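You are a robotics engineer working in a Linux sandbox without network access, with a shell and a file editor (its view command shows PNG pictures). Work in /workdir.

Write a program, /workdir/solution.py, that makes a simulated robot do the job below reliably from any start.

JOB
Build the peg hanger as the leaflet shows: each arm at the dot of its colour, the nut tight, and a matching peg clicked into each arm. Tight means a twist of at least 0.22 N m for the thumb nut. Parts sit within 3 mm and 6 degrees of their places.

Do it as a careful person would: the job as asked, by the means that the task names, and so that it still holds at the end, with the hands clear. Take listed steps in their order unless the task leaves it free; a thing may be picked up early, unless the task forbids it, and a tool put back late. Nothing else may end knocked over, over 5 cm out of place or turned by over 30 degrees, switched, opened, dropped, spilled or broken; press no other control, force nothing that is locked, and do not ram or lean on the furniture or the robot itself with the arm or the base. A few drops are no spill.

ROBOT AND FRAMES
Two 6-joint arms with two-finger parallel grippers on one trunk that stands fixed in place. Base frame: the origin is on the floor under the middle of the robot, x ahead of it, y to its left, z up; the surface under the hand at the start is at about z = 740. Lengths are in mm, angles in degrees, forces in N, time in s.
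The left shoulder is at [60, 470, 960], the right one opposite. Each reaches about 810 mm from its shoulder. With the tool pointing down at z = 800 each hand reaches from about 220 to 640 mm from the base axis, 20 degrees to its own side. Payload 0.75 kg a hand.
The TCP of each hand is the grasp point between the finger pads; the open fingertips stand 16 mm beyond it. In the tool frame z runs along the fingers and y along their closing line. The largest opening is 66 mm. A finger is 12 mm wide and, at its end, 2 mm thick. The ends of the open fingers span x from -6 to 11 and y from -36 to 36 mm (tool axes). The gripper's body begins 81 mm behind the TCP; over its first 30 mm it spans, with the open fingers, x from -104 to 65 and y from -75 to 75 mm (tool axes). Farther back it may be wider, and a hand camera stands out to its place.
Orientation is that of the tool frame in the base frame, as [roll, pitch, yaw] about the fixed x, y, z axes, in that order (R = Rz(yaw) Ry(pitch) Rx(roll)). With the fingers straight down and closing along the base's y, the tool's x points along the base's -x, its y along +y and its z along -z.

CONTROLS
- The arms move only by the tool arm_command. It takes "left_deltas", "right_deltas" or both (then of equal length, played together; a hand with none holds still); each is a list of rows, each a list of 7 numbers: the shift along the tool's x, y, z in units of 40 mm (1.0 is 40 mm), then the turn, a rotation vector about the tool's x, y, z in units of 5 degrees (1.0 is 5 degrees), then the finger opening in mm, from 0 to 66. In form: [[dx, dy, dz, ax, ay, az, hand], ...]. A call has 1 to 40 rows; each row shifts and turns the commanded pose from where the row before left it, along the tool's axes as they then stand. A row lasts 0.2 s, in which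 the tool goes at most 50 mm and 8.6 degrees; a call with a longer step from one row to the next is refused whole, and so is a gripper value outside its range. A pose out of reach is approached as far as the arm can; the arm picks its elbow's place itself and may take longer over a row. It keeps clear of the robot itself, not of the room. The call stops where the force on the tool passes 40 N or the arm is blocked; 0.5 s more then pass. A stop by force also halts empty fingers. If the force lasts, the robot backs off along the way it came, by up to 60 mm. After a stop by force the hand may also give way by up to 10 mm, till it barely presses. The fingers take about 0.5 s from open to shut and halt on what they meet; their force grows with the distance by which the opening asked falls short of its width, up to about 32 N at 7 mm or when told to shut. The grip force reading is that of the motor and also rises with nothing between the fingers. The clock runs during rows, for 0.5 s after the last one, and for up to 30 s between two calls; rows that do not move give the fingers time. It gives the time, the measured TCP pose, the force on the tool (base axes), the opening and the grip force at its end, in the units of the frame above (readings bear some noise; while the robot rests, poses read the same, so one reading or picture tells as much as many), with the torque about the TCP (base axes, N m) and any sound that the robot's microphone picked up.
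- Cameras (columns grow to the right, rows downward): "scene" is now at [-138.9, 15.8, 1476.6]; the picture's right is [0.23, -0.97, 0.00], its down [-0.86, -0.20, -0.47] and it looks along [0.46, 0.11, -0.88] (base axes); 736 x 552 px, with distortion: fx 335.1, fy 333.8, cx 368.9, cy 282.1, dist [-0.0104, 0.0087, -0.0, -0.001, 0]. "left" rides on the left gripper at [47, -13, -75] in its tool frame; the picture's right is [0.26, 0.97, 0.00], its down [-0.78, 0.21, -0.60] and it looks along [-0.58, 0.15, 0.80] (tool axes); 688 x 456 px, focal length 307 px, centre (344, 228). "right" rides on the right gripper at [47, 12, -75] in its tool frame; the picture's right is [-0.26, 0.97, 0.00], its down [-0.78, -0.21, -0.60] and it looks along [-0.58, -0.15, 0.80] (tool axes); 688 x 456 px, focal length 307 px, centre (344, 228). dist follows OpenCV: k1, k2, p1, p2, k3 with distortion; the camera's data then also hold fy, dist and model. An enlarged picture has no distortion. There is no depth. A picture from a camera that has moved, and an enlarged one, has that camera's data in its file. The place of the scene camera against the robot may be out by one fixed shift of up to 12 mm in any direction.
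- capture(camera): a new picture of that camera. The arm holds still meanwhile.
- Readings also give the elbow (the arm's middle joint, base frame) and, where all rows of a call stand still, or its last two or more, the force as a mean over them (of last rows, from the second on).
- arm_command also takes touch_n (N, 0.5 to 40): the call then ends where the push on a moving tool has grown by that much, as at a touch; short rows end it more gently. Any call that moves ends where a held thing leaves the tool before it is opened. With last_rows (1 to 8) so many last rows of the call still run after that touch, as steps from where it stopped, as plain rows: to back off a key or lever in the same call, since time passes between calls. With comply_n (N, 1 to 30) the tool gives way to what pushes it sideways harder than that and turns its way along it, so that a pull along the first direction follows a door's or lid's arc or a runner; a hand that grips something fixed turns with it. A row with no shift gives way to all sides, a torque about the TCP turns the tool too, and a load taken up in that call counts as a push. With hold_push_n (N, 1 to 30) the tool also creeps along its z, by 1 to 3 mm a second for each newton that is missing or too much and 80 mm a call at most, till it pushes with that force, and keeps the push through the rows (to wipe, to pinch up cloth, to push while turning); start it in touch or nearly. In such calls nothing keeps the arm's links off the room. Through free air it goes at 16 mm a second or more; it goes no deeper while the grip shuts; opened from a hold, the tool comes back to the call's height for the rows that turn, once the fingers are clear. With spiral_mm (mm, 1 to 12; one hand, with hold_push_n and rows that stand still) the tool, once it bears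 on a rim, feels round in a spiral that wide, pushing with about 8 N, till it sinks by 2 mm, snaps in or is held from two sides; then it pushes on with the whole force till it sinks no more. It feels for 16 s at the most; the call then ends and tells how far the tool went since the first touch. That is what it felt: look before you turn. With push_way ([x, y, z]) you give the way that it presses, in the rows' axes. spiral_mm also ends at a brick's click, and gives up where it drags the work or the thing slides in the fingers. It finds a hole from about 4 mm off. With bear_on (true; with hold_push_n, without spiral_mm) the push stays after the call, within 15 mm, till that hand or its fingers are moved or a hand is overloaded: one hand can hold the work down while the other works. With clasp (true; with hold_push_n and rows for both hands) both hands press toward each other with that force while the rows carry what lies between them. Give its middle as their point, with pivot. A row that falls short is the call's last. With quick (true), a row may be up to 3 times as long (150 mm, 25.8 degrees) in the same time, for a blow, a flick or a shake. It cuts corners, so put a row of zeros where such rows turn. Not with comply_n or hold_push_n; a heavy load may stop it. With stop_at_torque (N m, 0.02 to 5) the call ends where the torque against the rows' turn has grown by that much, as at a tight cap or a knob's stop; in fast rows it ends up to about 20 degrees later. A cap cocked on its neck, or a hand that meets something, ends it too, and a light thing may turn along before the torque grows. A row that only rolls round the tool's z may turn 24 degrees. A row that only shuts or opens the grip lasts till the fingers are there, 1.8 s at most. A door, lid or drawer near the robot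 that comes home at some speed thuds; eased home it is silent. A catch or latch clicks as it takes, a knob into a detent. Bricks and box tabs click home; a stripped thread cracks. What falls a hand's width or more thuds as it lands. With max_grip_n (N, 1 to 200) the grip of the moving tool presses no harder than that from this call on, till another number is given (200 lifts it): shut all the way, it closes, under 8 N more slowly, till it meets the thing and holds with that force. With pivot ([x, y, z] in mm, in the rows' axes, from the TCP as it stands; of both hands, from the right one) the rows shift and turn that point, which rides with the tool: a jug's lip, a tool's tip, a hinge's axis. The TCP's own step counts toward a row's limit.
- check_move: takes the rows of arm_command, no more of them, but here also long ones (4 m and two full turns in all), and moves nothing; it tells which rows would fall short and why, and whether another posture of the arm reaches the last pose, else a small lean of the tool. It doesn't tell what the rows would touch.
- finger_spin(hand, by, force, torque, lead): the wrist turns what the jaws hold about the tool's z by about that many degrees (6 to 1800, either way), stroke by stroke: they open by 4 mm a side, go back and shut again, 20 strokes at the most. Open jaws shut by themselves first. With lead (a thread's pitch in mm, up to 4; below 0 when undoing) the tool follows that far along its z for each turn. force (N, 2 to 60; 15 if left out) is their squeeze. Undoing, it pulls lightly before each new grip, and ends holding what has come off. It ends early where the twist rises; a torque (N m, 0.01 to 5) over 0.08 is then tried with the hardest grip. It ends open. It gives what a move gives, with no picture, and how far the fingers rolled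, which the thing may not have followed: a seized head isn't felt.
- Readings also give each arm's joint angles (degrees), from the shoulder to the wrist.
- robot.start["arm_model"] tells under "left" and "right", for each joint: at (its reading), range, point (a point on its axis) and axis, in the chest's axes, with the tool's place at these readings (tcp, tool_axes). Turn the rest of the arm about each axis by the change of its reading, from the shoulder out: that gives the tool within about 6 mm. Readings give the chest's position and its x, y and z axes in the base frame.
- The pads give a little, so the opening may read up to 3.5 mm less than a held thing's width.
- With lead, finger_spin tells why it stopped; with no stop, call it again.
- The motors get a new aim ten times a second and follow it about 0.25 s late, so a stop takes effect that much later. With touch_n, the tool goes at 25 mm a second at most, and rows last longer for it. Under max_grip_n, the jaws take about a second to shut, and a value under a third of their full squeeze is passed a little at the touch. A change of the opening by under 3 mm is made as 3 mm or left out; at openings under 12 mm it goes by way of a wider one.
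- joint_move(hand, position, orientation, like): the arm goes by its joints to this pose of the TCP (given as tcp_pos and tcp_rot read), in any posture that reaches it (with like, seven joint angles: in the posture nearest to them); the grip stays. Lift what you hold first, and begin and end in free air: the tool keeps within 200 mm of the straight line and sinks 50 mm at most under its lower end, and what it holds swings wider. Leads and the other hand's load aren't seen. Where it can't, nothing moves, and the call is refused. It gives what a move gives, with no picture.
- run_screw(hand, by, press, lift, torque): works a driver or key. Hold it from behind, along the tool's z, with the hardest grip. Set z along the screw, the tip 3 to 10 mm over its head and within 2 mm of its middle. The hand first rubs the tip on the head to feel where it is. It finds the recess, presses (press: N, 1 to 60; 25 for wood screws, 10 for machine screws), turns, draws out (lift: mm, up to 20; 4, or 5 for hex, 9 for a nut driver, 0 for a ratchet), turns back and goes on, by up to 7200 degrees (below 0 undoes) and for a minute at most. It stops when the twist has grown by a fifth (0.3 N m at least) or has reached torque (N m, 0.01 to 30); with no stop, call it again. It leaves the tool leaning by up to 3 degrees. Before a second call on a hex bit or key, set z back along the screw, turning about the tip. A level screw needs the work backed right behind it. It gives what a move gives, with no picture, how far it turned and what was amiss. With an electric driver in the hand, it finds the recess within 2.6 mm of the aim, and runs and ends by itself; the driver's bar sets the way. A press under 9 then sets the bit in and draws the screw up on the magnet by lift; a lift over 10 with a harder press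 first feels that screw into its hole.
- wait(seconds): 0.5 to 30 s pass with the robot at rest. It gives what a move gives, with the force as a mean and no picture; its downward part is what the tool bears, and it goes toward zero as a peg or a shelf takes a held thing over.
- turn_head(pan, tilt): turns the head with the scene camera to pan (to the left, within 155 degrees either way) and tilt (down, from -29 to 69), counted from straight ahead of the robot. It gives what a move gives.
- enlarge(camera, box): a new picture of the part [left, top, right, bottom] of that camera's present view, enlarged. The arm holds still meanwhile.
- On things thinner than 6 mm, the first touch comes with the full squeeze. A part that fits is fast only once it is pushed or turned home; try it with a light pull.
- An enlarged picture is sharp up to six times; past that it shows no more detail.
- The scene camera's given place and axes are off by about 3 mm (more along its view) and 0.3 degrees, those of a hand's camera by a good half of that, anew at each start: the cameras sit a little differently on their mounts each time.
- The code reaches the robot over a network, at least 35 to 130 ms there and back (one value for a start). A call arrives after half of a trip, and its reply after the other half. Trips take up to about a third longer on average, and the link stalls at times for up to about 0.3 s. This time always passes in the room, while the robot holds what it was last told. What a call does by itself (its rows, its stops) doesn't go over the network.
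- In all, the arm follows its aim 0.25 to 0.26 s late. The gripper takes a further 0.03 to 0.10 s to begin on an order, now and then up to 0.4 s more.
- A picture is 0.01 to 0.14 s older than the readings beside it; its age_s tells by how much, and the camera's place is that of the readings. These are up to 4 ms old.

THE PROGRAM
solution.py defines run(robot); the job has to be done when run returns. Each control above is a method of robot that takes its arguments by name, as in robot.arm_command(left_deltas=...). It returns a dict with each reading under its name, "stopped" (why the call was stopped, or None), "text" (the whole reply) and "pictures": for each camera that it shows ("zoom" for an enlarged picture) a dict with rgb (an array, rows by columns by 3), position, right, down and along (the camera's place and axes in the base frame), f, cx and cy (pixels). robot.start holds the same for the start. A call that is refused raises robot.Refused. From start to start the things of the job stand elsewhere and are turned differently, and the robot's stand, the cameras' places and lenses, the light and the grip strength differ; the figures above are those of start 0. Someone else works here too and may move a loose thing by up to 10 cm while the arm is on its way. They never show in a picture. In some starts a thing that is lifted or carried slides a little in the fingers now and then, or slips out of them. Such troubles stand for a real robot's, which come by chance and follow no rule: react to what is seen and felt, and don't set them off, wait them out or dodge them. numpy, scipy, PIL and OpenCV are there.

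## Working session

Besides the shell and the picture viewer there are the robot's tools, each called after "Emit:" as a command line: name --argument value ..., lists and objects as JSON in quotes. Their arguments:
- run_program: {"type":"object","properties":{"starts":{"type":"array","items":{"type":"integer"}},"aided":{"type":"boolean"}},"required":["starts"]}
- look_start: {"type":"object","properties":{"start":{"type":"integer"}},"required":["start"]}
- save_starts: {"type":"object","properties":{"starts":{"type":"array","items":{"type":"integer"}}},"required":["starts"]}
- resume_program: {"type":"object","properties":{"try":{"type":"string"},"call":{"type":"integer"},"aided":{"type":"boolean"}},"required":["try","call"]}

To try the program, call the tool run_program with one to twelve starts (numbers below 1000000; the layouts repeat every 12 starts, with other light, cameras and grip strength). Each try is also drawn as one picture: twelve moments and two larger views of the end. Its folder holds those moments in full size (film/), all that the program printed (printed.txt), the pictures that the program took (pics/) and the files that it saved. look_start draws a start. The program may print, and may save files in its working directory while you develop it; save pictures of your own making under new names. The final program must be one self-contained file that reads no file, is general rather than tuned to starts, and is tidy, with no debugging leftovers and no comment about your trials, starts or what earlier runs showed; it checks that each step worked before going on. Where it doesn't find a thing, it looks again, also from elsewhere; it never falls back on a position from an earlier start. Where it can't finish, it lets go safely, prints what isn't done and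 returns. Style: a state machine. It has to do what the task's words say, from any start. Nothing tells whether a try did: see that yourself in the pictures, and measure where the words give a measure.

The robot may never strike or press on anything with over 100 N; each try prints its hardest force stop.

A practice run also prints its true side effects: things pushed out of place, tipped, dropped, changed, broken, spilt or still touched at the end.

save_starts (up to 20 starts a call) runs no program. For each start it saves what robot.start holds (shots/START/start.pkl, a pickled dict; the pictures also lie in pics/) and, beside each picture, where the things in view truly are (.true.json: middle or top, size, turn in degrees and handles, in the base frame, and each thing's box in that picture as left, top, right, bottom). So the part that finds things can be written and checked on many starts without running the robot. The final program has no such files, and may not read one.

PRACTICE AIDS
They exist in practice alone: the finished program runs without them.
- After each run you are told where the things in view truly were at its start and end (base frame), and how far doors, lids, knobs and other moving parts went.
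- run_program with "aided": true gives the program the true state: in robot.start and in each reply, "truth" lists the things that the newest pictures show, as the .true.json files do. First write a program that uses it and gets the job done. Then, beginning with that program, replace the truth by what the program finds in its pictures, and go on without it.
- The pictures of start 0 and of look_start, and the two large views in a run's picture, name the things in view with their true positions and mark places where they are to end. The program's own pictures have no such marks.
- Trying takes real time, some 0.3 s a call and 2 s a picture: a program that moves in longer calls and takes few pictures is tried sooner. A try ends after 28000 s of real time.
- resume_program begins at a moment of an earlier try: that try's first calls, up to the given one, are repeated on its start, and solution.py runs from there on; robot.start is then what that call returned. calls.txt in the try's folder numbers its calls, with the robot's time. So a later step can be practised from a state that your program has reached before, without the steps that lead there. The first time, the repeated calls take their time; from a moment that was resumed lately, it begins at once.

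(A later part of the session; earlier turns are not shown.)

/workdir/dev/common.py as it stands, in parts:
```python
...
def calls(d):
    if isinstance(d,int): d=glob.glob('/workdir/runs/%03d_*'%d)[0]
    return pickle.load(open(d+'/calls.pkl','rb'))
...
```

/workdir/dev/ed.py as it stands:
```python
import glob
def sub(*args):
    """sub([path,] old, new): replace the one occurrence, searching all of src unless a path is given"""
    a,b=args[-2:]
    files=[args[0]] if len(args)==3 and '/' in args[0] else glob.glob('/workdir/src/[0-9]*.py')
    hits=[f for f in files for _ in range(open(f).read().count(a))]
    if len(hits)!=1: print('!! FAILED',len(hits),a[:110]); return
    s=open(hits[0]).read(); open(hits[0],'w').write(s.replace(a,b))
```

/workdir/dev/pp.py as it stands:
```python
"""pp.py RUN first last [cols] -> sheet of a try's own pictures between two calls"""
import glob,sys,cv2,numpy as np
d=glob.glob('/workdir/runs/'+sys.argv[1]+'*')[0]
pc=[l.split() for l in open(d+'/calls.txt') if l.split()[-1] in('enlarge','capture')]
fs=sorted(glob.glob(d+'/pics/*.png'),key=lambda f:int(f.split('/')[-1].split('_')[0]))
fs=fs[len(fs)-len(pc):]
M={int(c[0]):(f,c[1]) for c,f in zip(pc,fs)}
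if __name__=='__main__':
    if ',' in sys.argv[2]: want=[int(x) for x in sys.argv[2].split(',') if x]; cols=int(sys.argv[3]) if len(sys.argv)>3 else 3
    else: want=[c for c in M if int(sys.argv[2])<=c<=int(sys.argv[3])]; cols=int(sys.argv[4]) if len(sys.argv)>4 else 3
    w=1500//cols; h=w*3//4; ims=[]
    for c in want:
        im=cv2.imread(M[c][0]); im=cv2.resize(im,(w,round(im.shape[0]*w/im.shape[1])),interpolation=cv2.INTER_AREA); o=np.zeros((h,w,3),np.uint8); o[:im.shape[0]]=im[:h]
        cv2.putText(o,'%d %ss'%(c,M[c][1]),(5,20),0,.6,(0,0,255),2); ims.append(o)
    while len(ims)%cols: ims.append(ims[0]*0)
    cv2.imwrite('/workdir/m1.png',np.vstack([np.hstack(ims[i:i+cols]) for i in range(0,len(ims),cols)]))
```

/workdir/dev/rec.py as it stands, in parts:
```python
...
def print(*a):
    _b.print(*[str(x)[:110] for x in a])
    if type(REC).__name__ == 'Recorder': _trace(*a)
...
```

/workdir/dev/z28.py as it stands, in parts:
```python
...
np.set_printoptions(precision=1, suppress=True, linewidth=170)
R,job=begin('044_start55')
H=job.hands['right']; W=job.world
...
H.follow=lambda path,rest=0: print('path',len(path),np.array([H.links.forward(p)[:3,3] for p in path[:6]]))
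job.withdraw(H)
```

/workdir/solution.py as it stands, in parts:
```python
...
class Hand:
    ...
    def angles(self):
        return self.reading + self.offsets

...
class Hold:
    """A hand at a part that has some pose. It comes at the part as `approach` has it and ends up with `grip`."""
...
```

View /workdir/m1.png

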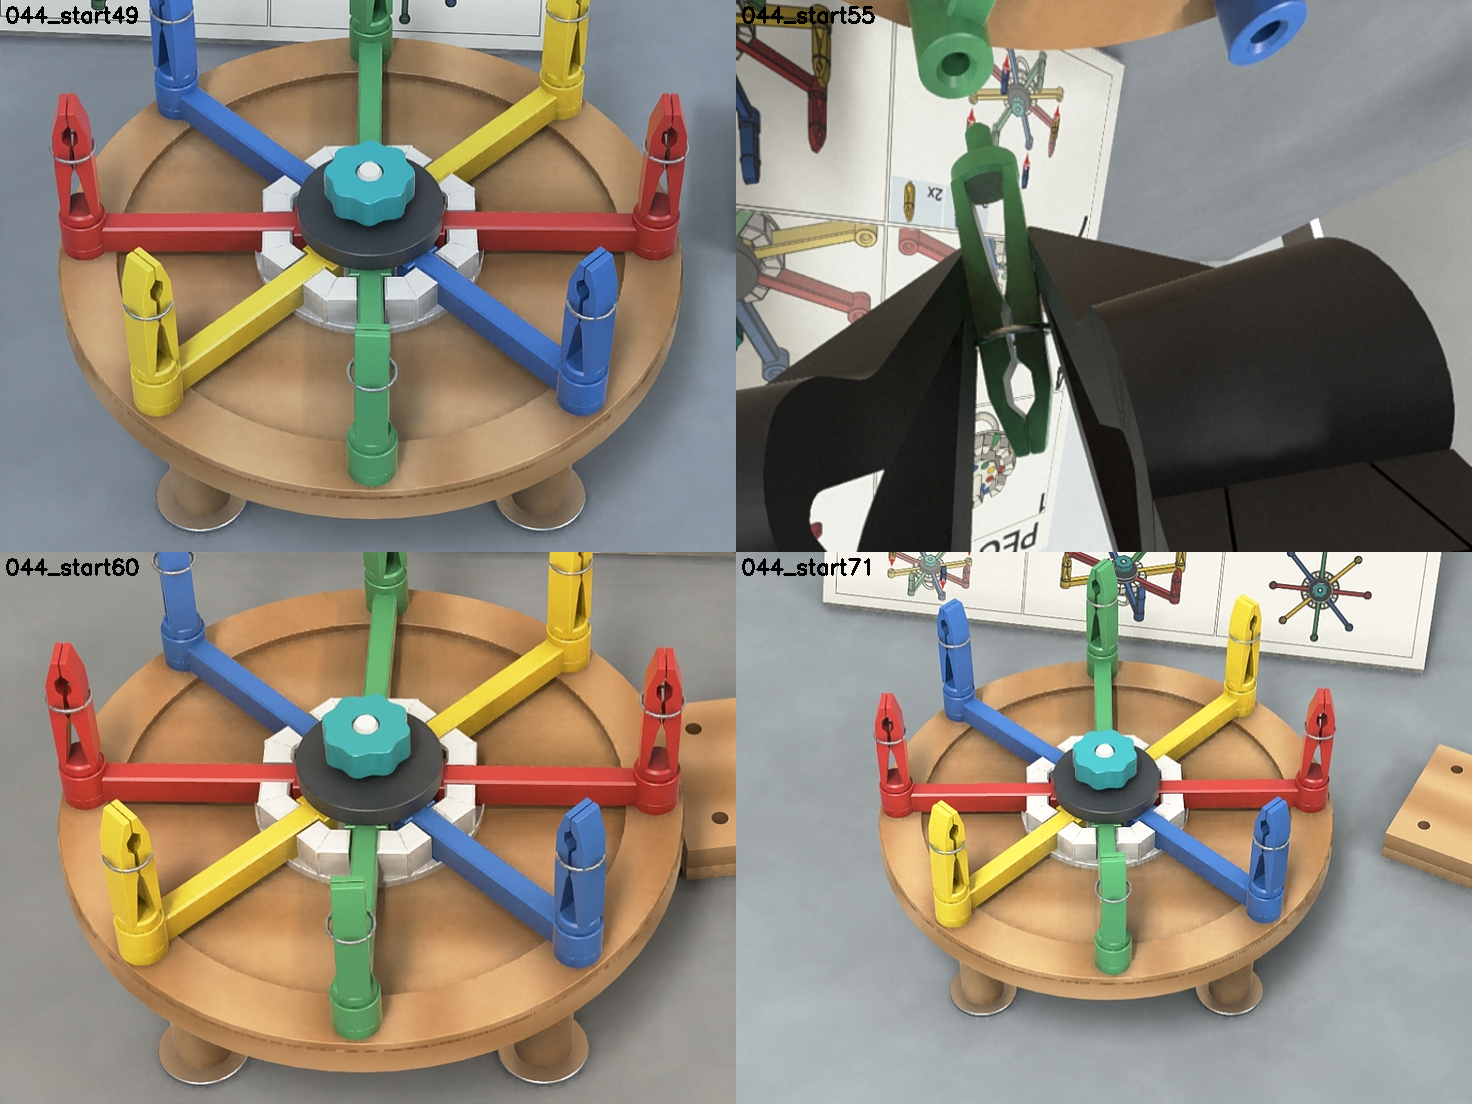

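```bash
cd /workdir/dev && cat > z31.py <<'EOF'
from ed import sub
sub('''                cost += (np.fmax(elbow - angles[..., 2], 0) / 3) ** 2
''', '')
sub('''                found += [Hold(hand, grips[g], frames[f], cost[f, g]) for f, g in np.argwhere(cost < 20)]
''', '''                taut = (np.fmax(elbow - angles[..., 2], 0) / 3) ** 2
                found += [Hold(hand, grips[g], frames[f], cost[f, g] + taut[f, g]) for f, g in np.argwhere(cost < 20)]
''')
EOF
python3 z31.py; cd .. && cat src/[0-9]*.py > solution.py && awk 'length>120' solution.py && python3 -m py_compile solution.py; cd dev
sed -i 's/^R,job=begin/_h=Planner.holds; Planner.holds=lambda s,f,k,c=0.0,e=0: _h(s,f,k,c)\nR,job=begin/' z28.py; (timeout 100 python3 dry.py 11 1-1 > /tmp/a.txt 2>&1 &) ; timeout 100 python3 z28.py | tail -12
python3 - <<'EOF'
L=[l.split() for l in open('/workdir/runs/044_start71/calls.txt')]
print(' '.join('%s:%s'%(l[0],l[3][0]) + ('@'+l[1] if l[3][0]=='j' else '') for l in L if 520<int(l[0])<805))
EOF
```

```text
green peg [636.5  -2.5 837.6] [ 507.7 -173.7  760. ] 8.853483587184295 [('right', array([-0. , -0.8, 20. ]), 46, array([ 47.1,  39.7,  97.5, -72.4,  39.9, 115.7]), np.float64(1.4)), ('right', array([-0. , -0.8, 20. ]), 46, array([39.5, 62.2, 34.8, -3.7, 37.1,  5.1]), np.float64(7.5))]
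green peg [636.5  -2.5 837.6] [ 543.9 -278.9  760. ] 6.582800498212148 [('right', array([ 0.8,  0. , 50. ]), 54, array([   2.8,   40.2,   94.4,   70.1,   56.7, -124.1]), np.float64(1.4)), ('right', array([ 0.8,  0. , 50. ]), 54, array([39.6, 54.6, 48.4, -6.6, 23.2,  8. ]), np.float64(4.6))]
491 before [ 0.  -0.   0.2] axis [ 0. -0. 57.] after axis [ 0.4  0.1 57. ] tip [-1.9  1.7 24.2] seat [636.6  -2.5 837.6]
    11 [38.8 62.1 33.3 -0.2 38.3  0.1] 4.079260514462874 46.330962738508795
    4 [38.8 62.5 33.9 -0.2 37.3  0.1] 4.721073640725898 46.330962738508795
    0 [38.8 62.7 34.3 -0.2 36.7  0.1] 5.045155643229599 46.330962738508795
496 before [-0.1 -0.1 -0.4] axis [-0.  -0.1 57. ] after axis [-2.6 -1.8 56.9] tip [-2.5 -0.7 11.8] seat [638.3  -0.8 837.6]
    11 [38.9 64.2 27.8  0.2 42.7 -0.3] -1.4351742271564802 45.38354259885381
    4 [38.9 65.5 26.3  0.3 43.4 -0.3] -2.913492660602504 44.86511547022219
    0 [38.9 65.6 26.9  0.3 42.7 -0.3] -2.354206273236514 44.86511547022219
521:e 522:e 523:e 524:a 525:a 526:a 527:a 528:a 529:j@732.6 530:a 531:j@736.8 532:e 533:e 534:e 535:e 536:e 537:e 538:e 539:e 540:e 541:e 542:a 543:e 544:a 545:j@748.3 546:e 547:e 548:e 549:e 550:e 551:e 552:a 553:e 554:a 555:a 556:a 557:a 558:a 559:a 560:a 561:a 562:a 563:a 564:a 565:a 566:a 567:a 568:j@769.4 569:a 570:j@773.6 571:e 572:e 573:e 574:e 575:e 576:e 577:a 578:e 579:a 580:a 581:a 582:a 583:a 584:a 585:a 586:e 587:a 588:a 589:a 590:a 591:a 592:j@805.9 593:a 594:e 595:e 596:e 597:a 598:a 599:e 600:e 601:e 602:a 603:a 604:a 605:a 606:a 607:a 608:a 609:a 610:a 611:a 612:a 613:a 614:a 615:e 616:e 617:e 618:a 619:e 620:e 621:e 622:a 623:a 624:a 625:a 626:j@833.1 627:e 628:e 629:e 630:e 631:a 632:e 633:a 634:a 635:a 636:a 637:a 638:a 639:a 640:a 641:e 642:e 643:e 644:a 645:a 646:e 647:e 648:e 649:a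 650:a 651:a 652:a 653:a 654:a 655:a 656:a 657:a 658:a 659:e 660:e 661:e 662:a 663:e 664:e 665:e 666:a 667:a 668:a 669:a 670:j@869.3 671:e 672:e 673:e 674:e 675:a 676:e 677:a 678:a 679:a 680:a 681:a 682:a 683:a 684:a 685:e 686:e 687:e 688:a 689:a 690:e 691:e 692:e 693:a 694:a 695:a 696:a 697:a 698:a 699:a 700:a 701:a 702:a 703:a 704:e 705:e 706:e 707:a 708:e 709:e 710:e 711:a 712:a 713:a 714:a 715:a 716:j@909.0 717:e 718:e 719:e 720:e 721:a 722:e 723:a 724:a 725:a 726:a 727:a 728:a 729:a 730:e 731:a 732:a 733:a 734:a 735:a 736:a 737:a 738:a 739:j@945.5 740:a 741:e 742:e 743:e 744:a 745:a 746:e 747:e 748:e 749:a 750:a 751:a 752:a 753:a 754:a 755:a 756:a 757:a 758:a 759:a 760:e 761:e 762:e 763:a 764:e 765:e 766:e 767:a 768:e 769:e 770:e 771:a 772:a 773:j@970.1 774:e 775:e 776:e 777:e 778:a 779:e 780:a 781:a 782:a 783:a 784:a 785:e 786:e 787:e 788:a 789:a 790:e 791:e 792:e 793:a 794:a 795:a 796:a 797:a 798:a 799:a 800:a 801:a 802:a 803:a 804:a
```

```bash
cd /workdir/dev && sed -i 's/^job.withdraw(H)/del H.travel; job.withdraw(H)/' z28.py && timeout 100 python3 z28.py | tail -7; cat /tmp/a.txt; python3 pp.py 044_start71 510,511,521,522,523,532,534,535,543,546,553,571,572,578,586,594,595,599,615,627 5 2>&1 | tail -3; python3 - <<'EOF'
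L=[l.split() for l in open('/workdir/runs/044_start71/calls.txt')]
print(' '.join('%s:%s'%(l[0],l[3][0]) + ('@'+l[1] if l[3][0]=='j' else '') for l in L if 440<int(l[0])<522))
EOF
```

```text
    11 [38.9 64.2 27.8  0.2 42.7 -0.3] -1.4351742271564802 45.38354259885381
    4 [38.9 65.5 26.3  0.3 43.4 -0.3] -2.913492660602504 44.86511547022219
    0 [38.9 65.6 26.9  0.3 42.7 -0.3] -2.354206273236514 44.86511547022219
path 4 [[630.2  -7.8 881.3]
 [623.8 -13.  890.1]
 [615.9 -19.5 901. ]
 [607.9 -26.  911.9]]
layout 11 seed 1 done 18 calls 455 rows 2474 far 0
     skew green arm L(66,7 az-4 t30 b39 w40 c5.3) skew28
     straighten green peg [-0.   5.5 -0. ] R(0,20 az90 t34 b56 w50 c0.8)
     straighten green peg [-0.   5.5 -0. ] R(0,20 az89 t34 b56 w50 c0.7)
     straighten blue peg [-3.9  3.9 -0. ] R(0,32 az45 t19 b60 w51 c0.0)
     straighten blue peg [-3.9  3.9 -0. ] R(0,32 az45 t19 b60 w51 c0.0)
441:a 442:j@604.4 443:a 444:a 445:a 446:a 447:a 448:a 449:a 450:a 451:a 452:a 453:a 454:a 455:a 456:j@646.9 457:a 458:a 459:a 460:a 461:a 462:a 463:a 464:a 465:a 466:a 467:a 468:j@666.7 469:e 470:e 471:e 472:e 473:a 474:e 475:a 476:j@674.6 477:e 478:e 479:e 480:a 481:e 482:a 483:a 484:a 485:a 486:a 487:a 488:j@688.7 489:e 490:e 491:e 492:a 493:a 494:e 495:e 496:e 497:a 498:a 499:a 500:a 501:a 502:j@714.9 503:a 504:a 505:a 506:a 507:a 508:a 509:e 510:e 511:e 512:a 513:e 514:e 515:e 516:a 517:e 518:e 519:e 520:a 521:e
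Traceback (most recent call last):
  File "/workdir/dev/z28.py", line 31, in <module>
    del H.travel; job.withdraw(H)
                  ~~~~~~~~~~~~^^^
  File "/tmp/_all.py", line 2058, in withdraw
    hand.travel(room, hand.parking, hand.reachable(frames), rest=0)
    ~~~~~~~~~~~^^^^^^^^^^^^^^^^^^^^^^^^^^^^^^^^^^^^^^^^^^^^^^^^^^^^
  File "/tmp/_all.py", line 1189, in travel
    path += self.route(room, path[-1], goal)
            ~~~~~~~~~~^^^^^^^^^^^^^^^^^^^^^^
  File "/tmp/_all.py", line 1178, in route
    raise Setback(f"the {self.side} hand has no clear way")
common.Setback: the right hand has no clear way
```

View /workdir/m1.png

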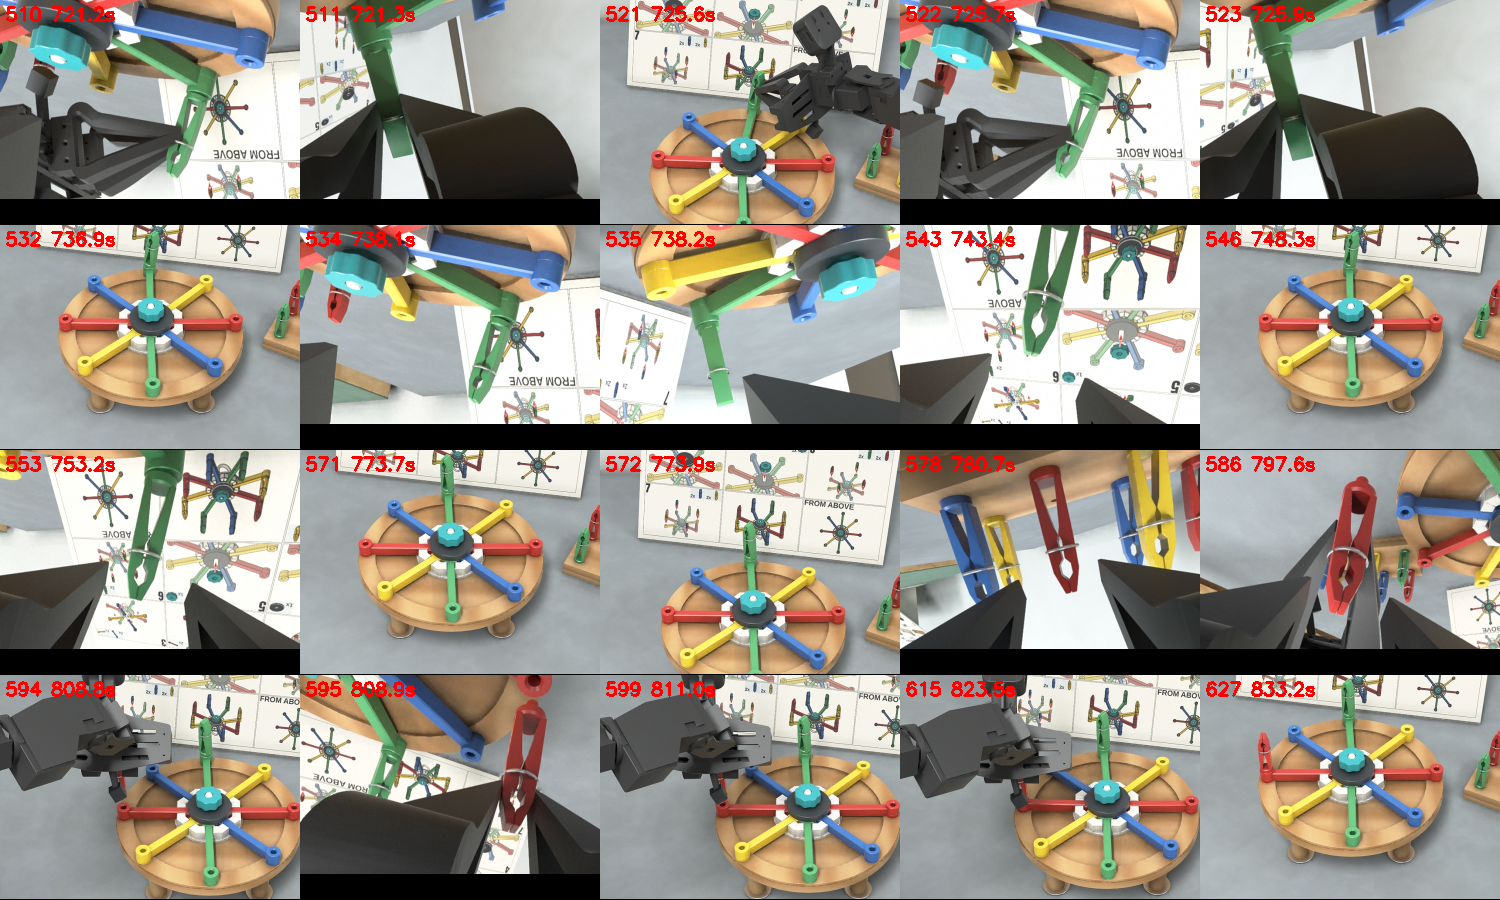

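```bash
cd /workdir/dev && sed -i "s/^H.follow=lambda path,rest=0: print(\(.*\))$/H.follow=lambda path,rest=0: (print(\1),setattr(H,'reading',path[-1]-H.offsets))/" z28.py && timeout 100 python3 z28.py | tail -11; cd .. && cat src/[0-9]*.py | cmp - solution.py && echo final-build && cp -r src src_v9 && grep -n -i -E "open\(|pickle|start [0-9]|TODO|debug|trial" solution.py
```

```text
    0 [38.9 65.6 26.9  0.3 42.7 -0.3] -2.354206273236514 44.86511547022219
path 4 [[630.2  -7.8 881.3]
 [623.8 -13.  890.1]
 [615.9 -19.5 901. ]
 [607.9 -26.  911.9]]
path 11 [[ 613.7  -68.3  921.8]
 [ 614.3 -110.9  932. ]
 [ 609.5 -153.2  942.4]
 [ 599.4 -194.4  953. ]
 [ 584.  -234.   963.7]
 [ 563.6 -271.3  974.3]]
final-build
```

Emit:
run_program --starts '[67,51,52,53,54,57,62,70]'

```text
start 67: the program ran to its end; ended at 996 s after 852 calls; force stops 0; side effects: none; picture: runs/046_start67/film.png
truly, at the start (base frame, mm): hanger arm middle [578.0, 228.0, 749.0], turned 180.0 degrees; hanger arm middle [394.0, 164.0, 749.0], turned -5.0 degrees; hanger arm middle [401.0, 406.0, 749.0], turned -138.0 degrees; hanger arm middle [623.0, 284.0, 749.0], turned 13.0 degrees; hanger arm middle [442.0, 283.0, 749.0], turned 3.0 degrees; hanger arm middle [587.0, 420.0, 749.0], turned -40.0 degrees; hanger arm middle [723.0, 195.0, 749.0], turned -5.0 degrees; hanger arm middle [443.0, 245.0, 749.0], turned -1.0 degrees; clamping disc middle [295.0, -51.0, 744.0], turned 170.0 degrees; swivel peg middle [489.0, -268.0, 785.0], turned -101.0 degrees; swivel peg middle [535.0, -327.0, 785.0], turned -101.0 degrees; swivel peg middle [508.0, -174.0, 785.0], turned -101.0 degrees; swivel peg middle [554.0, -232.0, 785.0], turned -101.0 degrees; swivel peg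 middle [563.0, -185.0, 785.0], turned -101.0 degrees; swivel peg middle [499.0, -221.0, 785.0], turned -101.0 degrees; swivel peg middle [544.0, -279.0, 785.0], turned -101.0 degrees
truly, at the end (base frame, mm): hanger arm middle [521.0, 75.0, 828.0], turned 88.0 degrees; hanger arm middle [468.0, 55.0, 828.0], turned 134.0 degrees; hanger arm middle [595.0, -1.0, 828.0], turned -1.0 degrees; hanger arm middle [574.0, 53.0, 828.0], turned 45.0 degrees; hanger arm middle [520.0, -74.0, 828.0], turned -90.0 degrees; hanger arm middle [572.0, -53.0, 828.0], turned -46.0 degrees; hanger arm middle [445.0, 2.0, 828.0], turned 178.0 degrees; hanger arm middle [466.0, -51.0, 828.0], turned -136.0 degrees; clamping disc middle [521.0, 1.0, 837.0], turned -88.0 degrees; swivel peg middle [522.0, 116.0, 863.0], turned -129.0 degrees; swivel peg middle [439.0, 84.0, 863.0], turned -44.0 degrees; swivel peg middle [404.0, 4.0, 863.0], turned 1.0 degrees; swivel peg middle [602.0, 82.0, 863.0], turned 43.0 degrees; swivel peg middle [520.0, -116.0, 863.0], turned -93.0 degrees; swivel peg middle [600.0, -83.0, 863.0], turned -43.0 degrees; swivel peg middle [636.0, -2.0, 863.0], turned -140.0 degrees
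Setback: the blue arm is not where it was
The peg hanger is built.

start 51: the program ran to its end; ended at 1042 s after 760 calls; force stops 0; side effects: none; picture: runs/046_start51/film.png
truly, at the start (base frame, mm): hanger arm middle [583.0, 184.0, 749.0], turned -2.0 degrees; hanger arm middle [361.0, 14.0, 749.0], turned 28.0 degrees; hanger arm middle [269.0, 269.0, 749.0], turned -166.0 degrees; hanger arm middle [495.0, 293.0, 749.0], turned -5.0 degrees; hanger arm middle [459.0, 234.0, 749.0], turned 1.0 degrees; hanger arm middle [742.0, 320.0, 749.0], turned -141.0 degrees; hanger arm middle [522.0, 95.0, 749.0], turned -24.0 degrees; hanger arm middle [366.0, 127.0, 749.0], turned 8.0 degrees; clamping disc middle [371.0, -255.0, 744.0], turned 102.0 degrees; swivel peg middle [536.0, -281.0, 785.0], turned -89.0 degrees; swivel peg middle [593.0, -328.0, 785.0], turned -89.0 degrees; swivel peg middle [534.0, -185.0, 785.0], turned -89.0 degrees; swivel peg middle [591.0, -232.0, 785.0], turned -89.0 degrees; swivel peg middle [590.0, -184.0, 785.0], turned -89.0 degrees; swivel peg middle [535.0, -233.0, 785.0], turned -89.0 degrees; swivel peg middle [592.0, -280.0, 785.0], turned -89.0 degrees
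truly, at the end (base frame, mm): hanger arm middle [518.0, 26.0, 828.0], turned 91.0 degrees; hanger arm middle [572.0, -103.0, 828.0], turned -47.0 degrees; hanger arm middle [595.0, -46.0, 828.0], turned 4.0 degrees; hanger arm middle [573.0, 3.0, 828.0], turned 42.0 degrees; hanger arm middle [522.0, -125.0, 828.0], turned -89.0 degrees; hanger arm middle [467.0, 4.0, 828.0], turned 134.0 degrees; hanger arm middle [445.0, -49.0, 828.0], turned 179.0 degrees; hanger arm middle [467.0, -102.0, 828.0], turned -136.0 degrees; clamping disc middle [520.0, -49.0, 837.0], turned -48.0 degrees; swivel peg middle [517.0, 67.0, 863.0], turned -129.0 degrees; swivel peg middle [594.0, -329.0, 785.0], turned -89.0 degrees; swivel peg middle [644.0, -49.0, 867.0], turned -128.0 degrees; swivel peg middle [591.0, -233.0, 785.0], turned -89.0 degrees; swivel peg middle [522.0, -166.0, 863.0], turned -89.0 degrees; swivel peg middle [535.0, -235.0, 785.0], turned -89.0 degrees; swivel peg middle [598.0, -72.0, 823.0], turned -145.0 degrees
Setback: the right hand missed the green arm
Setback: the green peg is not home
Setback: the green peg is not home
No green peg is in sight and within reach.
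No green peg is in sight and within reach.
Not done: green peg (step 6), green peg (step 6), yellow peg (step 7), blue peg (step 7), blue peg (step 7), yellow peg (step 7)

start 52: the program ran to its end; ended at 1055 s after 844 calls; force stops 0; side effects: none; picture: runs/046_start52/film.png
truly, at the start (base frame, mm): hanger arm middle [589.0, 242.0, 749.0], turned 0.0 degrees; hanger arm middle [398.0, 206.0, 749.0], turned -156.0 degrees; hanger arm middle [474.0, 429.0, 749.0], turned -83.0 degrees; hanger arm middle [653.0, 320.0, 749.0], turned 21.0 degrees; hanger arm middle [460.0, 302.0, 749.0], turned -21.0 degrees; hanger arm middle [535.0, 398.0, 749.0], turned 73.0 degrees; hanger arm middle [631.0, 179.0, 749.0], turned -176.0 degrees; hanger arm middle [496.0, 207.0, 749.0], turned -65.0 degrees; clamping disc middle [326.0, -124.0, 744.0], turned 106.0 degrees; swivel peg middle [514.0, -318.0, 785.0], turned -123.0 degrees; swivel peg middle [535.0, -388.0, 785.0], turned -123.0 degrees; swivel peg middle [565.0, -237.0, 785.0], turned -123.0 degrees; swivel peg middle [587.0, -308.0, 785.0], turned -123.0 degrees; swivel peg middle [613.0, -267.0, 785.0], turned -123.0 degrees; swivel peg middle [539.0, -277.0, 785.0], turned -123.0 degrees; swivel peg middle [561.0, -348.0, 785.0], turned -123.0 degrees
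truly, at the end (base frame, mm): hanger arm middle [522.0, 75.0, 828.0], turned 88.0 degrees; hanger arm middle [467.0, 52.0, 828.0], turned 137.0 degrees; hanger arm middle [595.0, -1.0, 828.0], turned -2.0 degrees; hanger arm middle [468.0, -52.0, 828.0], turned -135.0 degrees; hanger arm middle [519.0, -75.0, 828.0], turned -92.0 degrees; hanger arm middle [572.0, -54.0, 828.0], turned -47.0 degrees; hanger arm middle [446.0, 1.0, 828.0], turned 178.0 degrees; hanger arm middle [575.0, 52.0, 828.0], turned 44.0 degrees; clamping disc middle [521.0, 0.0, 837.0], turned -40.0 degrees; swivel peg middle [518.0, -116.0, 863.0], turned -92.0 degrees; swivel peg middle [437.0, 80.0, 863.0], turned -44.0 degrees; swivel peg middle [636.0, -3.0, 863.0], turned -51.0 degrees; swivel peg middle [438.0, -81.0, 863.0], turned -134.0 degrees; swivel peg middle [524.0, 116.0, 863.0], turned 90.0 degrees; swivel peg middle [600.0, -84.0, 863.0], turned -44.0 degrees; swivel peg middle [404.0, 3.0, 863.0], turned -3.0 degrees
The peg hanger is built.

start 53: the program ran to its end; ended at 976 s after 813 calls; force stops 0; side effects: none; picture: runs/046_start53/film.png
truly, at the start (base frame, mm): hanger arm middle [660.0, 255.0, 749.0], turned -21.0 degrees; hanger arm middle [471.0, 271.0, 749.0], turned -96.0 degrees; hanger arm middle [440.0, 451.0, 749.0], turned -15.0 degrees; hanger arm middle [635.0, 353.0, 749.0], turned -11.0 degrees; hanger arm middle [510.0, 361.0, 749.0], turned -4.0 degrees; hanger arm middle [618.0, 448.0, 749.0], turned 31.0 degrees; hanger arm middle [560.0, 258.0, 749.0], turned 121.0 degrees; hanger arm middle [304.0, 355.0, 749.0], turned -19.0 degrees; clamping disc middle [300.0, -142.0, 744.0], turned 105.0 degrees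; swivel peg middle [524.0, -203.0, 785.0], turned -101.0 degrees; swivel peg middle [569.0, -261.0, 785.0], turned -101.0 degrees; swivel peg middle [543.0, -108.0, 785.0], turned -101.0 degrees; swivel peg middle [588.0, -167.0, 785.0], turned -101.0 degrees; swivel peg middle [598.0, -120.0, 785.0], turned -101.0 degrees; swivel peg middle [533.0, -155.0, 785.0], turned -101.0 degrees; swivel peg middle [579.0, -214.0, 785.0], turned -101.0 degrees
truly, at the end (base frame, mm): hanger arm middle [519.0, 25.0, 828.0], turned -91.0 degrees; hanger arm middle [468.0, 154.0, 828.0], turned 133.0 degrees; hanger arm middle [594.0, 98.0, 828.0], turned -3.0 degrees; hanger arm middle [466.0, 48.0, 828.0], turned -136.0 degrees; hanger arm middle [520.0, 174.0, 828.0], turned 89.0 degrees; hanger arm middle [572.0, 46.0, 828.0], turned -45.0 degrees; hanger arm middle [445.0, 100.0, 828.0], turned -180.0 degrees; hanger arm middle [573.0, 153.0, 828.0], turned 45.0 degrees; clamping disc middle [520.0, 99.0, 837.0], turned -38.0 degrees; swivel peg middle [519.0, -17.0, 863.0], turned -90.0 degrees; swivel peg middle [439.0, 183.0, 863.0], turned -139.0 degrees; swivel peg middle [636.0, 96.0, 863.0], turned 29.0 degrees; swivel peg middle [602.0, 182.0, 863.0], turned 43.0 degrees; swivel peg middle [521.0, 216.0, 863.0], turned -92.0 degrees; swivel peg middle [601.0, 17.0, 863.0], turned -40.0 degrees; swivel peg middle [404.0, 100.0, 862.0], turned 5.0 degrees
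Setback: the green arm is not where it was
The peg hanger is built.

start 54: the program ran to its end; ended at 1053 s after 839 calls; force stops 0; side effects: none; picture: runs/046_start54/film.png
truly, at the start (base frame, mm): hanger arm middle [623.0, 200.0, 749.0], turned -2.0 degrees; hanger arm middle [337.0, 63.0, 749.0], turned 91.0 degrees; hanger arm middle [323.0, 292.0, 749.0], turned -16.0 degrees; hanger arm middle [586.0, 246.0, 749.0], turned 0.0 degrees; hanger arm middle [443.0, 270.0, 749.0], turned 22.0 degrees; hanger arm middle [498.0, 368.0, 749.0], turned -149.0 degrees; hanger arm middle [469.0, 100.0, 749.0], turned 139.0 degrees; hanger arm middle [416.0, 202.0, 749.0], turned -14.0 degrees; clamping disc middle [738.0, -294.0, 744.0], turned -58.0 degrees; swivel peg middle [508.0, -340.0, 785.0], turned -99.0 degrees; swivel peg middle [556.0, -395.0, 785.0], turned -99.0 degrees; swivel peg middle [522.0, -245.0, 785.0], turned -99.0 degrees; swivel peg middle [570.0, -301.0, 785.0], turned -99.0 degrees; swivel peg middle [578.0, -253.0, 785.0], turned -99.0 degrees; swivel peg middle [515.0, -292.0, 785.0], turned -99.0 degrees; swivel peg middle [563.0, -348.0, 785.0], turned -99.0 degrees
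truly, at the end (base frame, mm): hanger arm middle [520.0, 24.0, 828.0], turned 89.0 degrees; hanger arm middle [572.0, -104.0, 828.0], turned -45.0 degrees; hanger arm middle [445.0, -50.0, 828.0], turned 178.0 degrees; hanger arm middle [466.0, -103.0, 828.0], turned -135.0 degrees; hanger arm middle [519.0, -126.0, 828.0], turned -90.0 degrees; hanger arm middle [467.0, 1.0, 828.0], turned 135.0 degrees; hanger arm middle [595.0, -51.0, 828.0], turned 0.0 degrees; hanger arm middle [572.0, 2.0, 828.0], turned 46.0 degrees; clamping disc middle [520.0, -51.0, 837.0], turned -18.0 degrees; swivel peg middle [521.0, 65.0, 863.0], turned -130.0 degrees; swivel peg middle [438.0, 30.0, 863.0], turned -49.0 degrees; swivel peg middle [636.0, -51.0, 863.0], turned -51.0 degrees; swivel peg middle [437.0, -132.0, 863.0], turned -132.0 degrees; swivel peg middle [520.0, -167.0, 863.0], turned -91.0 degrees; swivel peg middle [601.0, -133.0, 863.0], turned -41.0 degrees; swivel peg middle [404.0, -48.0, 863.0], turned -3.0 degrees
The peg hanger is built.

start 57: the program ran to its end; ended at 1148 s after 859 calls; force stops 0; side effects: none; picture: runs/046_start57/film.png
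truly, at the start (base frame, mm): hanger arm middle [639.0, 242.0, 749.0], turned 0.0 degrees; hanger arm middle [480.0, 196.0, 749.0], turned 178.0 degrees; hanger arm middle [307.0, 302.0, 749.0], turned 92.0 degrees; hanger arm middle [666.0, 281.0, 749.0], turned 6.0 degrees; hanger arm middle [570.0, 354.0, 749.0], turned 95.0 degrees; hanger arm middle [694.0, 378.0, 749.0], turned 62.0 degrees; hanger arm middle [613.0, 157.0, 749.0], turned 55.0 degrees; hanger arm middle [410.0, 113.0, 749.0], turned -11.0 degrees; clamping disc middle [403.0, -115.0, 744.0], turned 172.0 degrees; swivel peg middle [561.0, -294.0, 785.0], turned -103.0 degrees; swivel peg middle [605.0, -353.0, 785.0], turned -103.0 degrees; swivel peg middle [582.0, -200.0, 785.0], turned -103.0 degrees; swivel peg middle [626.0, -259.0, 785.0], turned -103.0 degrees; swivel peg middle [637.0, -213.0, 785.0], turned -103.0 degrees; swivel peg middle [571.0, -247.0, 785.0], turned -103.0 degrees; swivel peg middle [616.0, -306.0, 785.0], turned -103.0 degrees
truly, at the end (base frame, mm): hanger arm middle [570.0, -74.0, 828.0], turned -91.0 degrees; hanger arm middle [623.0, -52.0, 828.0], turned -45.0 degrees; hanger arm middle [645.0, -1.0, 828.0], turned -2.0 degrees; hanger arm middle [517.0, -51.0, 828.0], turned -136.0 degrees; hanger arm middle [571.0, 75.0, 828.0], turned 90.0 degrees; hanger arm middle [518.0, 54.0, 828.0], turned 134.0 degrees; hanger arm middle [495.0, 1.0, 828.0], turned -180.0 degrees; hanger arm middle [623.0, 54.0, 828.0], turned 45.0 degrees; clamping disc middle [571.0, 1.0, 837.0], turned 85.0 degrees; swivel peg middle [569.0, -115.0, 863.0], turned -90.0 degrees; swivel peg middle [489.0, 84.0, 863.0], turned -44.0 degrees; swivel peg middle [686.0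, -2.0, 863.0], turned -53.0 degrees; swivel peg middle [652.0, 83.0, 863.0], turned 43.0 degrees; swivel peg middle [570.0, 116.0, 863.0], turned 91.0 degrees; swivel peg middle [653.0, -81.0, 863.0], turned -40.0 degrees; swivel peg middle [454.0, 1.0, 863.0], turned -3.0 degrees
Setback: the red arm is not where it was
The peg hanger is built.

start 62: the program ran to its end; ended at 996 s after 808 calls; force stops 0; side effects: none; picture: runs/046_start62/film.png
truly, at the start (base frame, mm): hanger arm middle [558.0, 230.0, 749.0], turned -117.0 degrees; hanger arm middle [433.0, 131.0, 749.0], turned 164.0 degrees; hanger arm middle [331.0, 308.0, 749.0], turned 30.0 degrees; hanger arm middle [683.0, 229.0, 749.0], turned -95.0 degrees; hanger arm middle [465.0, 313.0, 749.0], turned 3.0 degrees; hanger arm middle [524.0, 353.0, 749.0], turned 0.0 degrees; hanger arm middle [647.0, 130.0, 749.0], turned -161.0 degrees; hanger arm middle [405.0, 195.0, 749.0], turned 16.0 degrees; clamping disc middle [304.0, 34.0, 744.0], turned 112.0 degrees; swivel peg middle [523.0, -317.0, 785.0], turned -109.0 degrees; swivel peg middle [561.0, -380.0, 785.0], turned -109.0 degrees; swivel peg middle [554.0, -226.0, 785.0], turned -109.0 degrees; swivel peg middle [592.0, -289.0, 785.0], turned -109.0 degrees; swivel peg middle [607.0, -244.0, 785.0], turned -109.0 degrees; swivel peg middle [539.0, -271.0, 785.0], turned -109.0 degrees; swivel peg middle [576.0, -335.0, 785.0], turned -109.0 degrees
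truly, at the end (base frame, mm): hanger arm middle [518.0, -76.0, 828.0], turned -92.0 degrees; hanger arm middle [468.0, 54.0, 828.0], turned 133.0 degrees; hanger arm middle [595.0, -2.0, 828.0], turned -2.0 degrees; hanger arm middle [467.0, -53.0, 828.0], turned -136.0 degrees; hanger arm middle [522.0, 74.0, 828.0], turned 88.0 degrees; hanger arm middle [573.0, -54.0, 828.0], turned -45.0 degrees; hanger arm middle [445.0, 2.0, 828.0], turned 178.0 degrees; hanger arm middle [573.0, 53.0, 828.0], turned 46.0 degrees; clamping disc middle [521.0, -1.0, 837.0], turned -95.0 degrees; swivel peg middle [524.0, 115.0, 863.0], turned -128.0 degrees; swivel peg middle [441.0, 84.0, 863.0], turned -46.0 degrees; swivel peg middle [636.0, -4.0, 863.0], turned -51.0 degrees; swivel peg middle [601.0, 83.0, 863.0], turned 44.0 degrees; swivel peg middle [517.0, -117.0, 863.0], turned -91.0 degrees; swivel peg middle [602.0, -83.0, 863.0], turned -41.0 degrees; swivel peg middle [404.0, 3.0, 863.0], turned -3.0 degrees
The peg hanger is built.

start 70: the program ran to its end; ended at 1177 s after 890 calls; force stops 0; side effects: none; picture: runs/046_start70/film.png
truly, at the start (base frame, mm): hanger arm middle [662.0, 282.0, 749.0], turned -71.0 degrees; hanger arm middle [538.0, 157.0, 749.0], turned 154.0 degrees; hanger arm middle [533.0, 402.0, 749.0], turned 122.0 degrees; hanger arm middle [765.0, 321.0, 749.0], turned 86.0 degrees; hanger arm middle [528.0, 292.0, 749.0], turned 13.0 degrees; hanger arm middle [679.0, 412.0, 749.0], turned -127.0 degrees; hanger arm middle [676.0, 182.0, 749.0], turned -154.0 degrees; hanger arm middle [404.0, 124.0, 749.0], turned -13.0 degrees; clamping disc middle [329.0, -182.0, 744.0], turned -34.0 degrees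; swivel peg middle [553.0, -293.0, 785.0], turned -101.0 degrees; swivel peg middle [598.0, -351.0, 785.0], turned -101.0 degrees; swivel peg middle [571.0, -199.0, 785.0], turned -101.0 degrees; swivel peg middle [617.0, -257.0, 785.0], turned -101.0 degrees; swivel peg middle [626.0, -210.0, 785.0], turned -101.0 degrees; swivel peg middle [562.0, -246.0, 785.0], turned -101.0 degrees; swivel peg middle [608.0, -304.0, 785.0], turned -101.0 degrees
truly, at the end (base frame, mm): hanger arm middle [569.0, -75.0, 828.0], turned -92.0 degrees; hanger arm middle [623.0, -54.0, 828.0], turned -47.0 degrees; hanger arm middle [646.0, 0.0, 828.0], turned -1.0 degrees; hanger arm middle [516.0, -52.0, 828.0], turned -137.0 degrees; hanger arm middle [573.0, 74.0, 828.0], turned 88.0 degrees; hanger arm middle [519.0, 54.0, 828.0], turned 133.0 degrees; hanger arm middle [496.0, 2.0, 828.0], turned 179.0 degrees; hanger arm middle [624.0, 52.0, 828.0], turned 45.0 degrees; clamping disc middle [571.0, 0.0, 837.0], turned -140.0 degrees; swivel peg middle [567.0, -116.0, 863.0], turned -94.0 degrees; swivel peg middle [491.0, 84.0, 863.0], turned -47.0 degrees; swivel peg middle [687.0, -1.0, 863.0], turned -54.0 degrees; swivel peg middle [653.0, 81.0, 863.0], turned 43.0 degrees; swivel peg middle [574.0, 115.0, 863.0], turned 90.0 degrees; swivel peg middle [650.0, -84.0, 863.0], turned -40.0 degrees; swivel peg middle [456.0, 2.0, 863.0], turned -3.0 degrees
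Setback: the red arm is not where it was
Setback: the left hand missed the red arm
Setback: the left hand missed the blue arm
The peg hanger is built.
```

```bash
cd /workdir && cat src/[0-9]*.py | cmp - solution.py && cmp solution.py runs/046_start70/solution.py && echo same-file; cat dev/z17.py; cat dev/z16.py; python3 dev/z17.py 046
```

```text
same-file
"""the last whole-stand picture of each try"""
import glob,sys,cv2,json,numpy as np
ims=[]
for d in sorted(glob.glob('/workdir/runs/%s_*'%sys.argv[1])):
    fs=sorted(glob.glob(d+'/pics/*_zoom.png'),key=lambda f:int(f.split('/')[-1].split('_')[0]))
    im=cv2.imread(fs[-4]); im=cv2.resize(im,(736,552)); cv2.putText(im,d.split('/')[-1],(5,22),0,.7,(0,0,0),2); ims.append(im)
while len(ims)%2: ims.append(ims[0]*0)
cv2.imwrite('/workdir/m1.png',np.vstack([np.hstack(ims[i:i+2]) for i in range(0,len(ims),2)]))
"""final offsets of the arms' middles from the truth lines of run_program (pasted)"""
import re,sys
from common import *
def report(label,frames):
    frames=sorted(frames,key=lambda f:round(heading(f)/45)%8)
    necks=np.array([apply(f,(12.8,0,0)) for f in frames]); c=necks.mean(0)
    yaw=np.mean([wrap(bearing(n-c)-45*k) for k,n in enumerate(necks)]); hub=upright(yaw,c)
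    off=[apply(inverse(hub@upright(45*k,rot_z(45*k)@(SLOT[0],0,0)))@f,(50.5,0,0))[:2]-(50.5,0) for k,f in enumerate(frames)]
    print(label,'hub',c[:2].round(1),round(yaw,1),'max swing',np.abs([wrap(heading(f)-yaw-45*k) for k,f in enumerate(frames)]).max().round(1),'max offset',np.linalg.norm(off,axis=1).max().round(1))
for line in sys.stdin:
    if line.strip():
        n=[float(x) for x in re.findall(r'-?[\d.]+',line)]
        report(int(n[0]),[upright(y,(a,b,0))@pose(None,(-50.5,0,0)) for a,b,y in np.reshape(n[1:],(8,3))])
```

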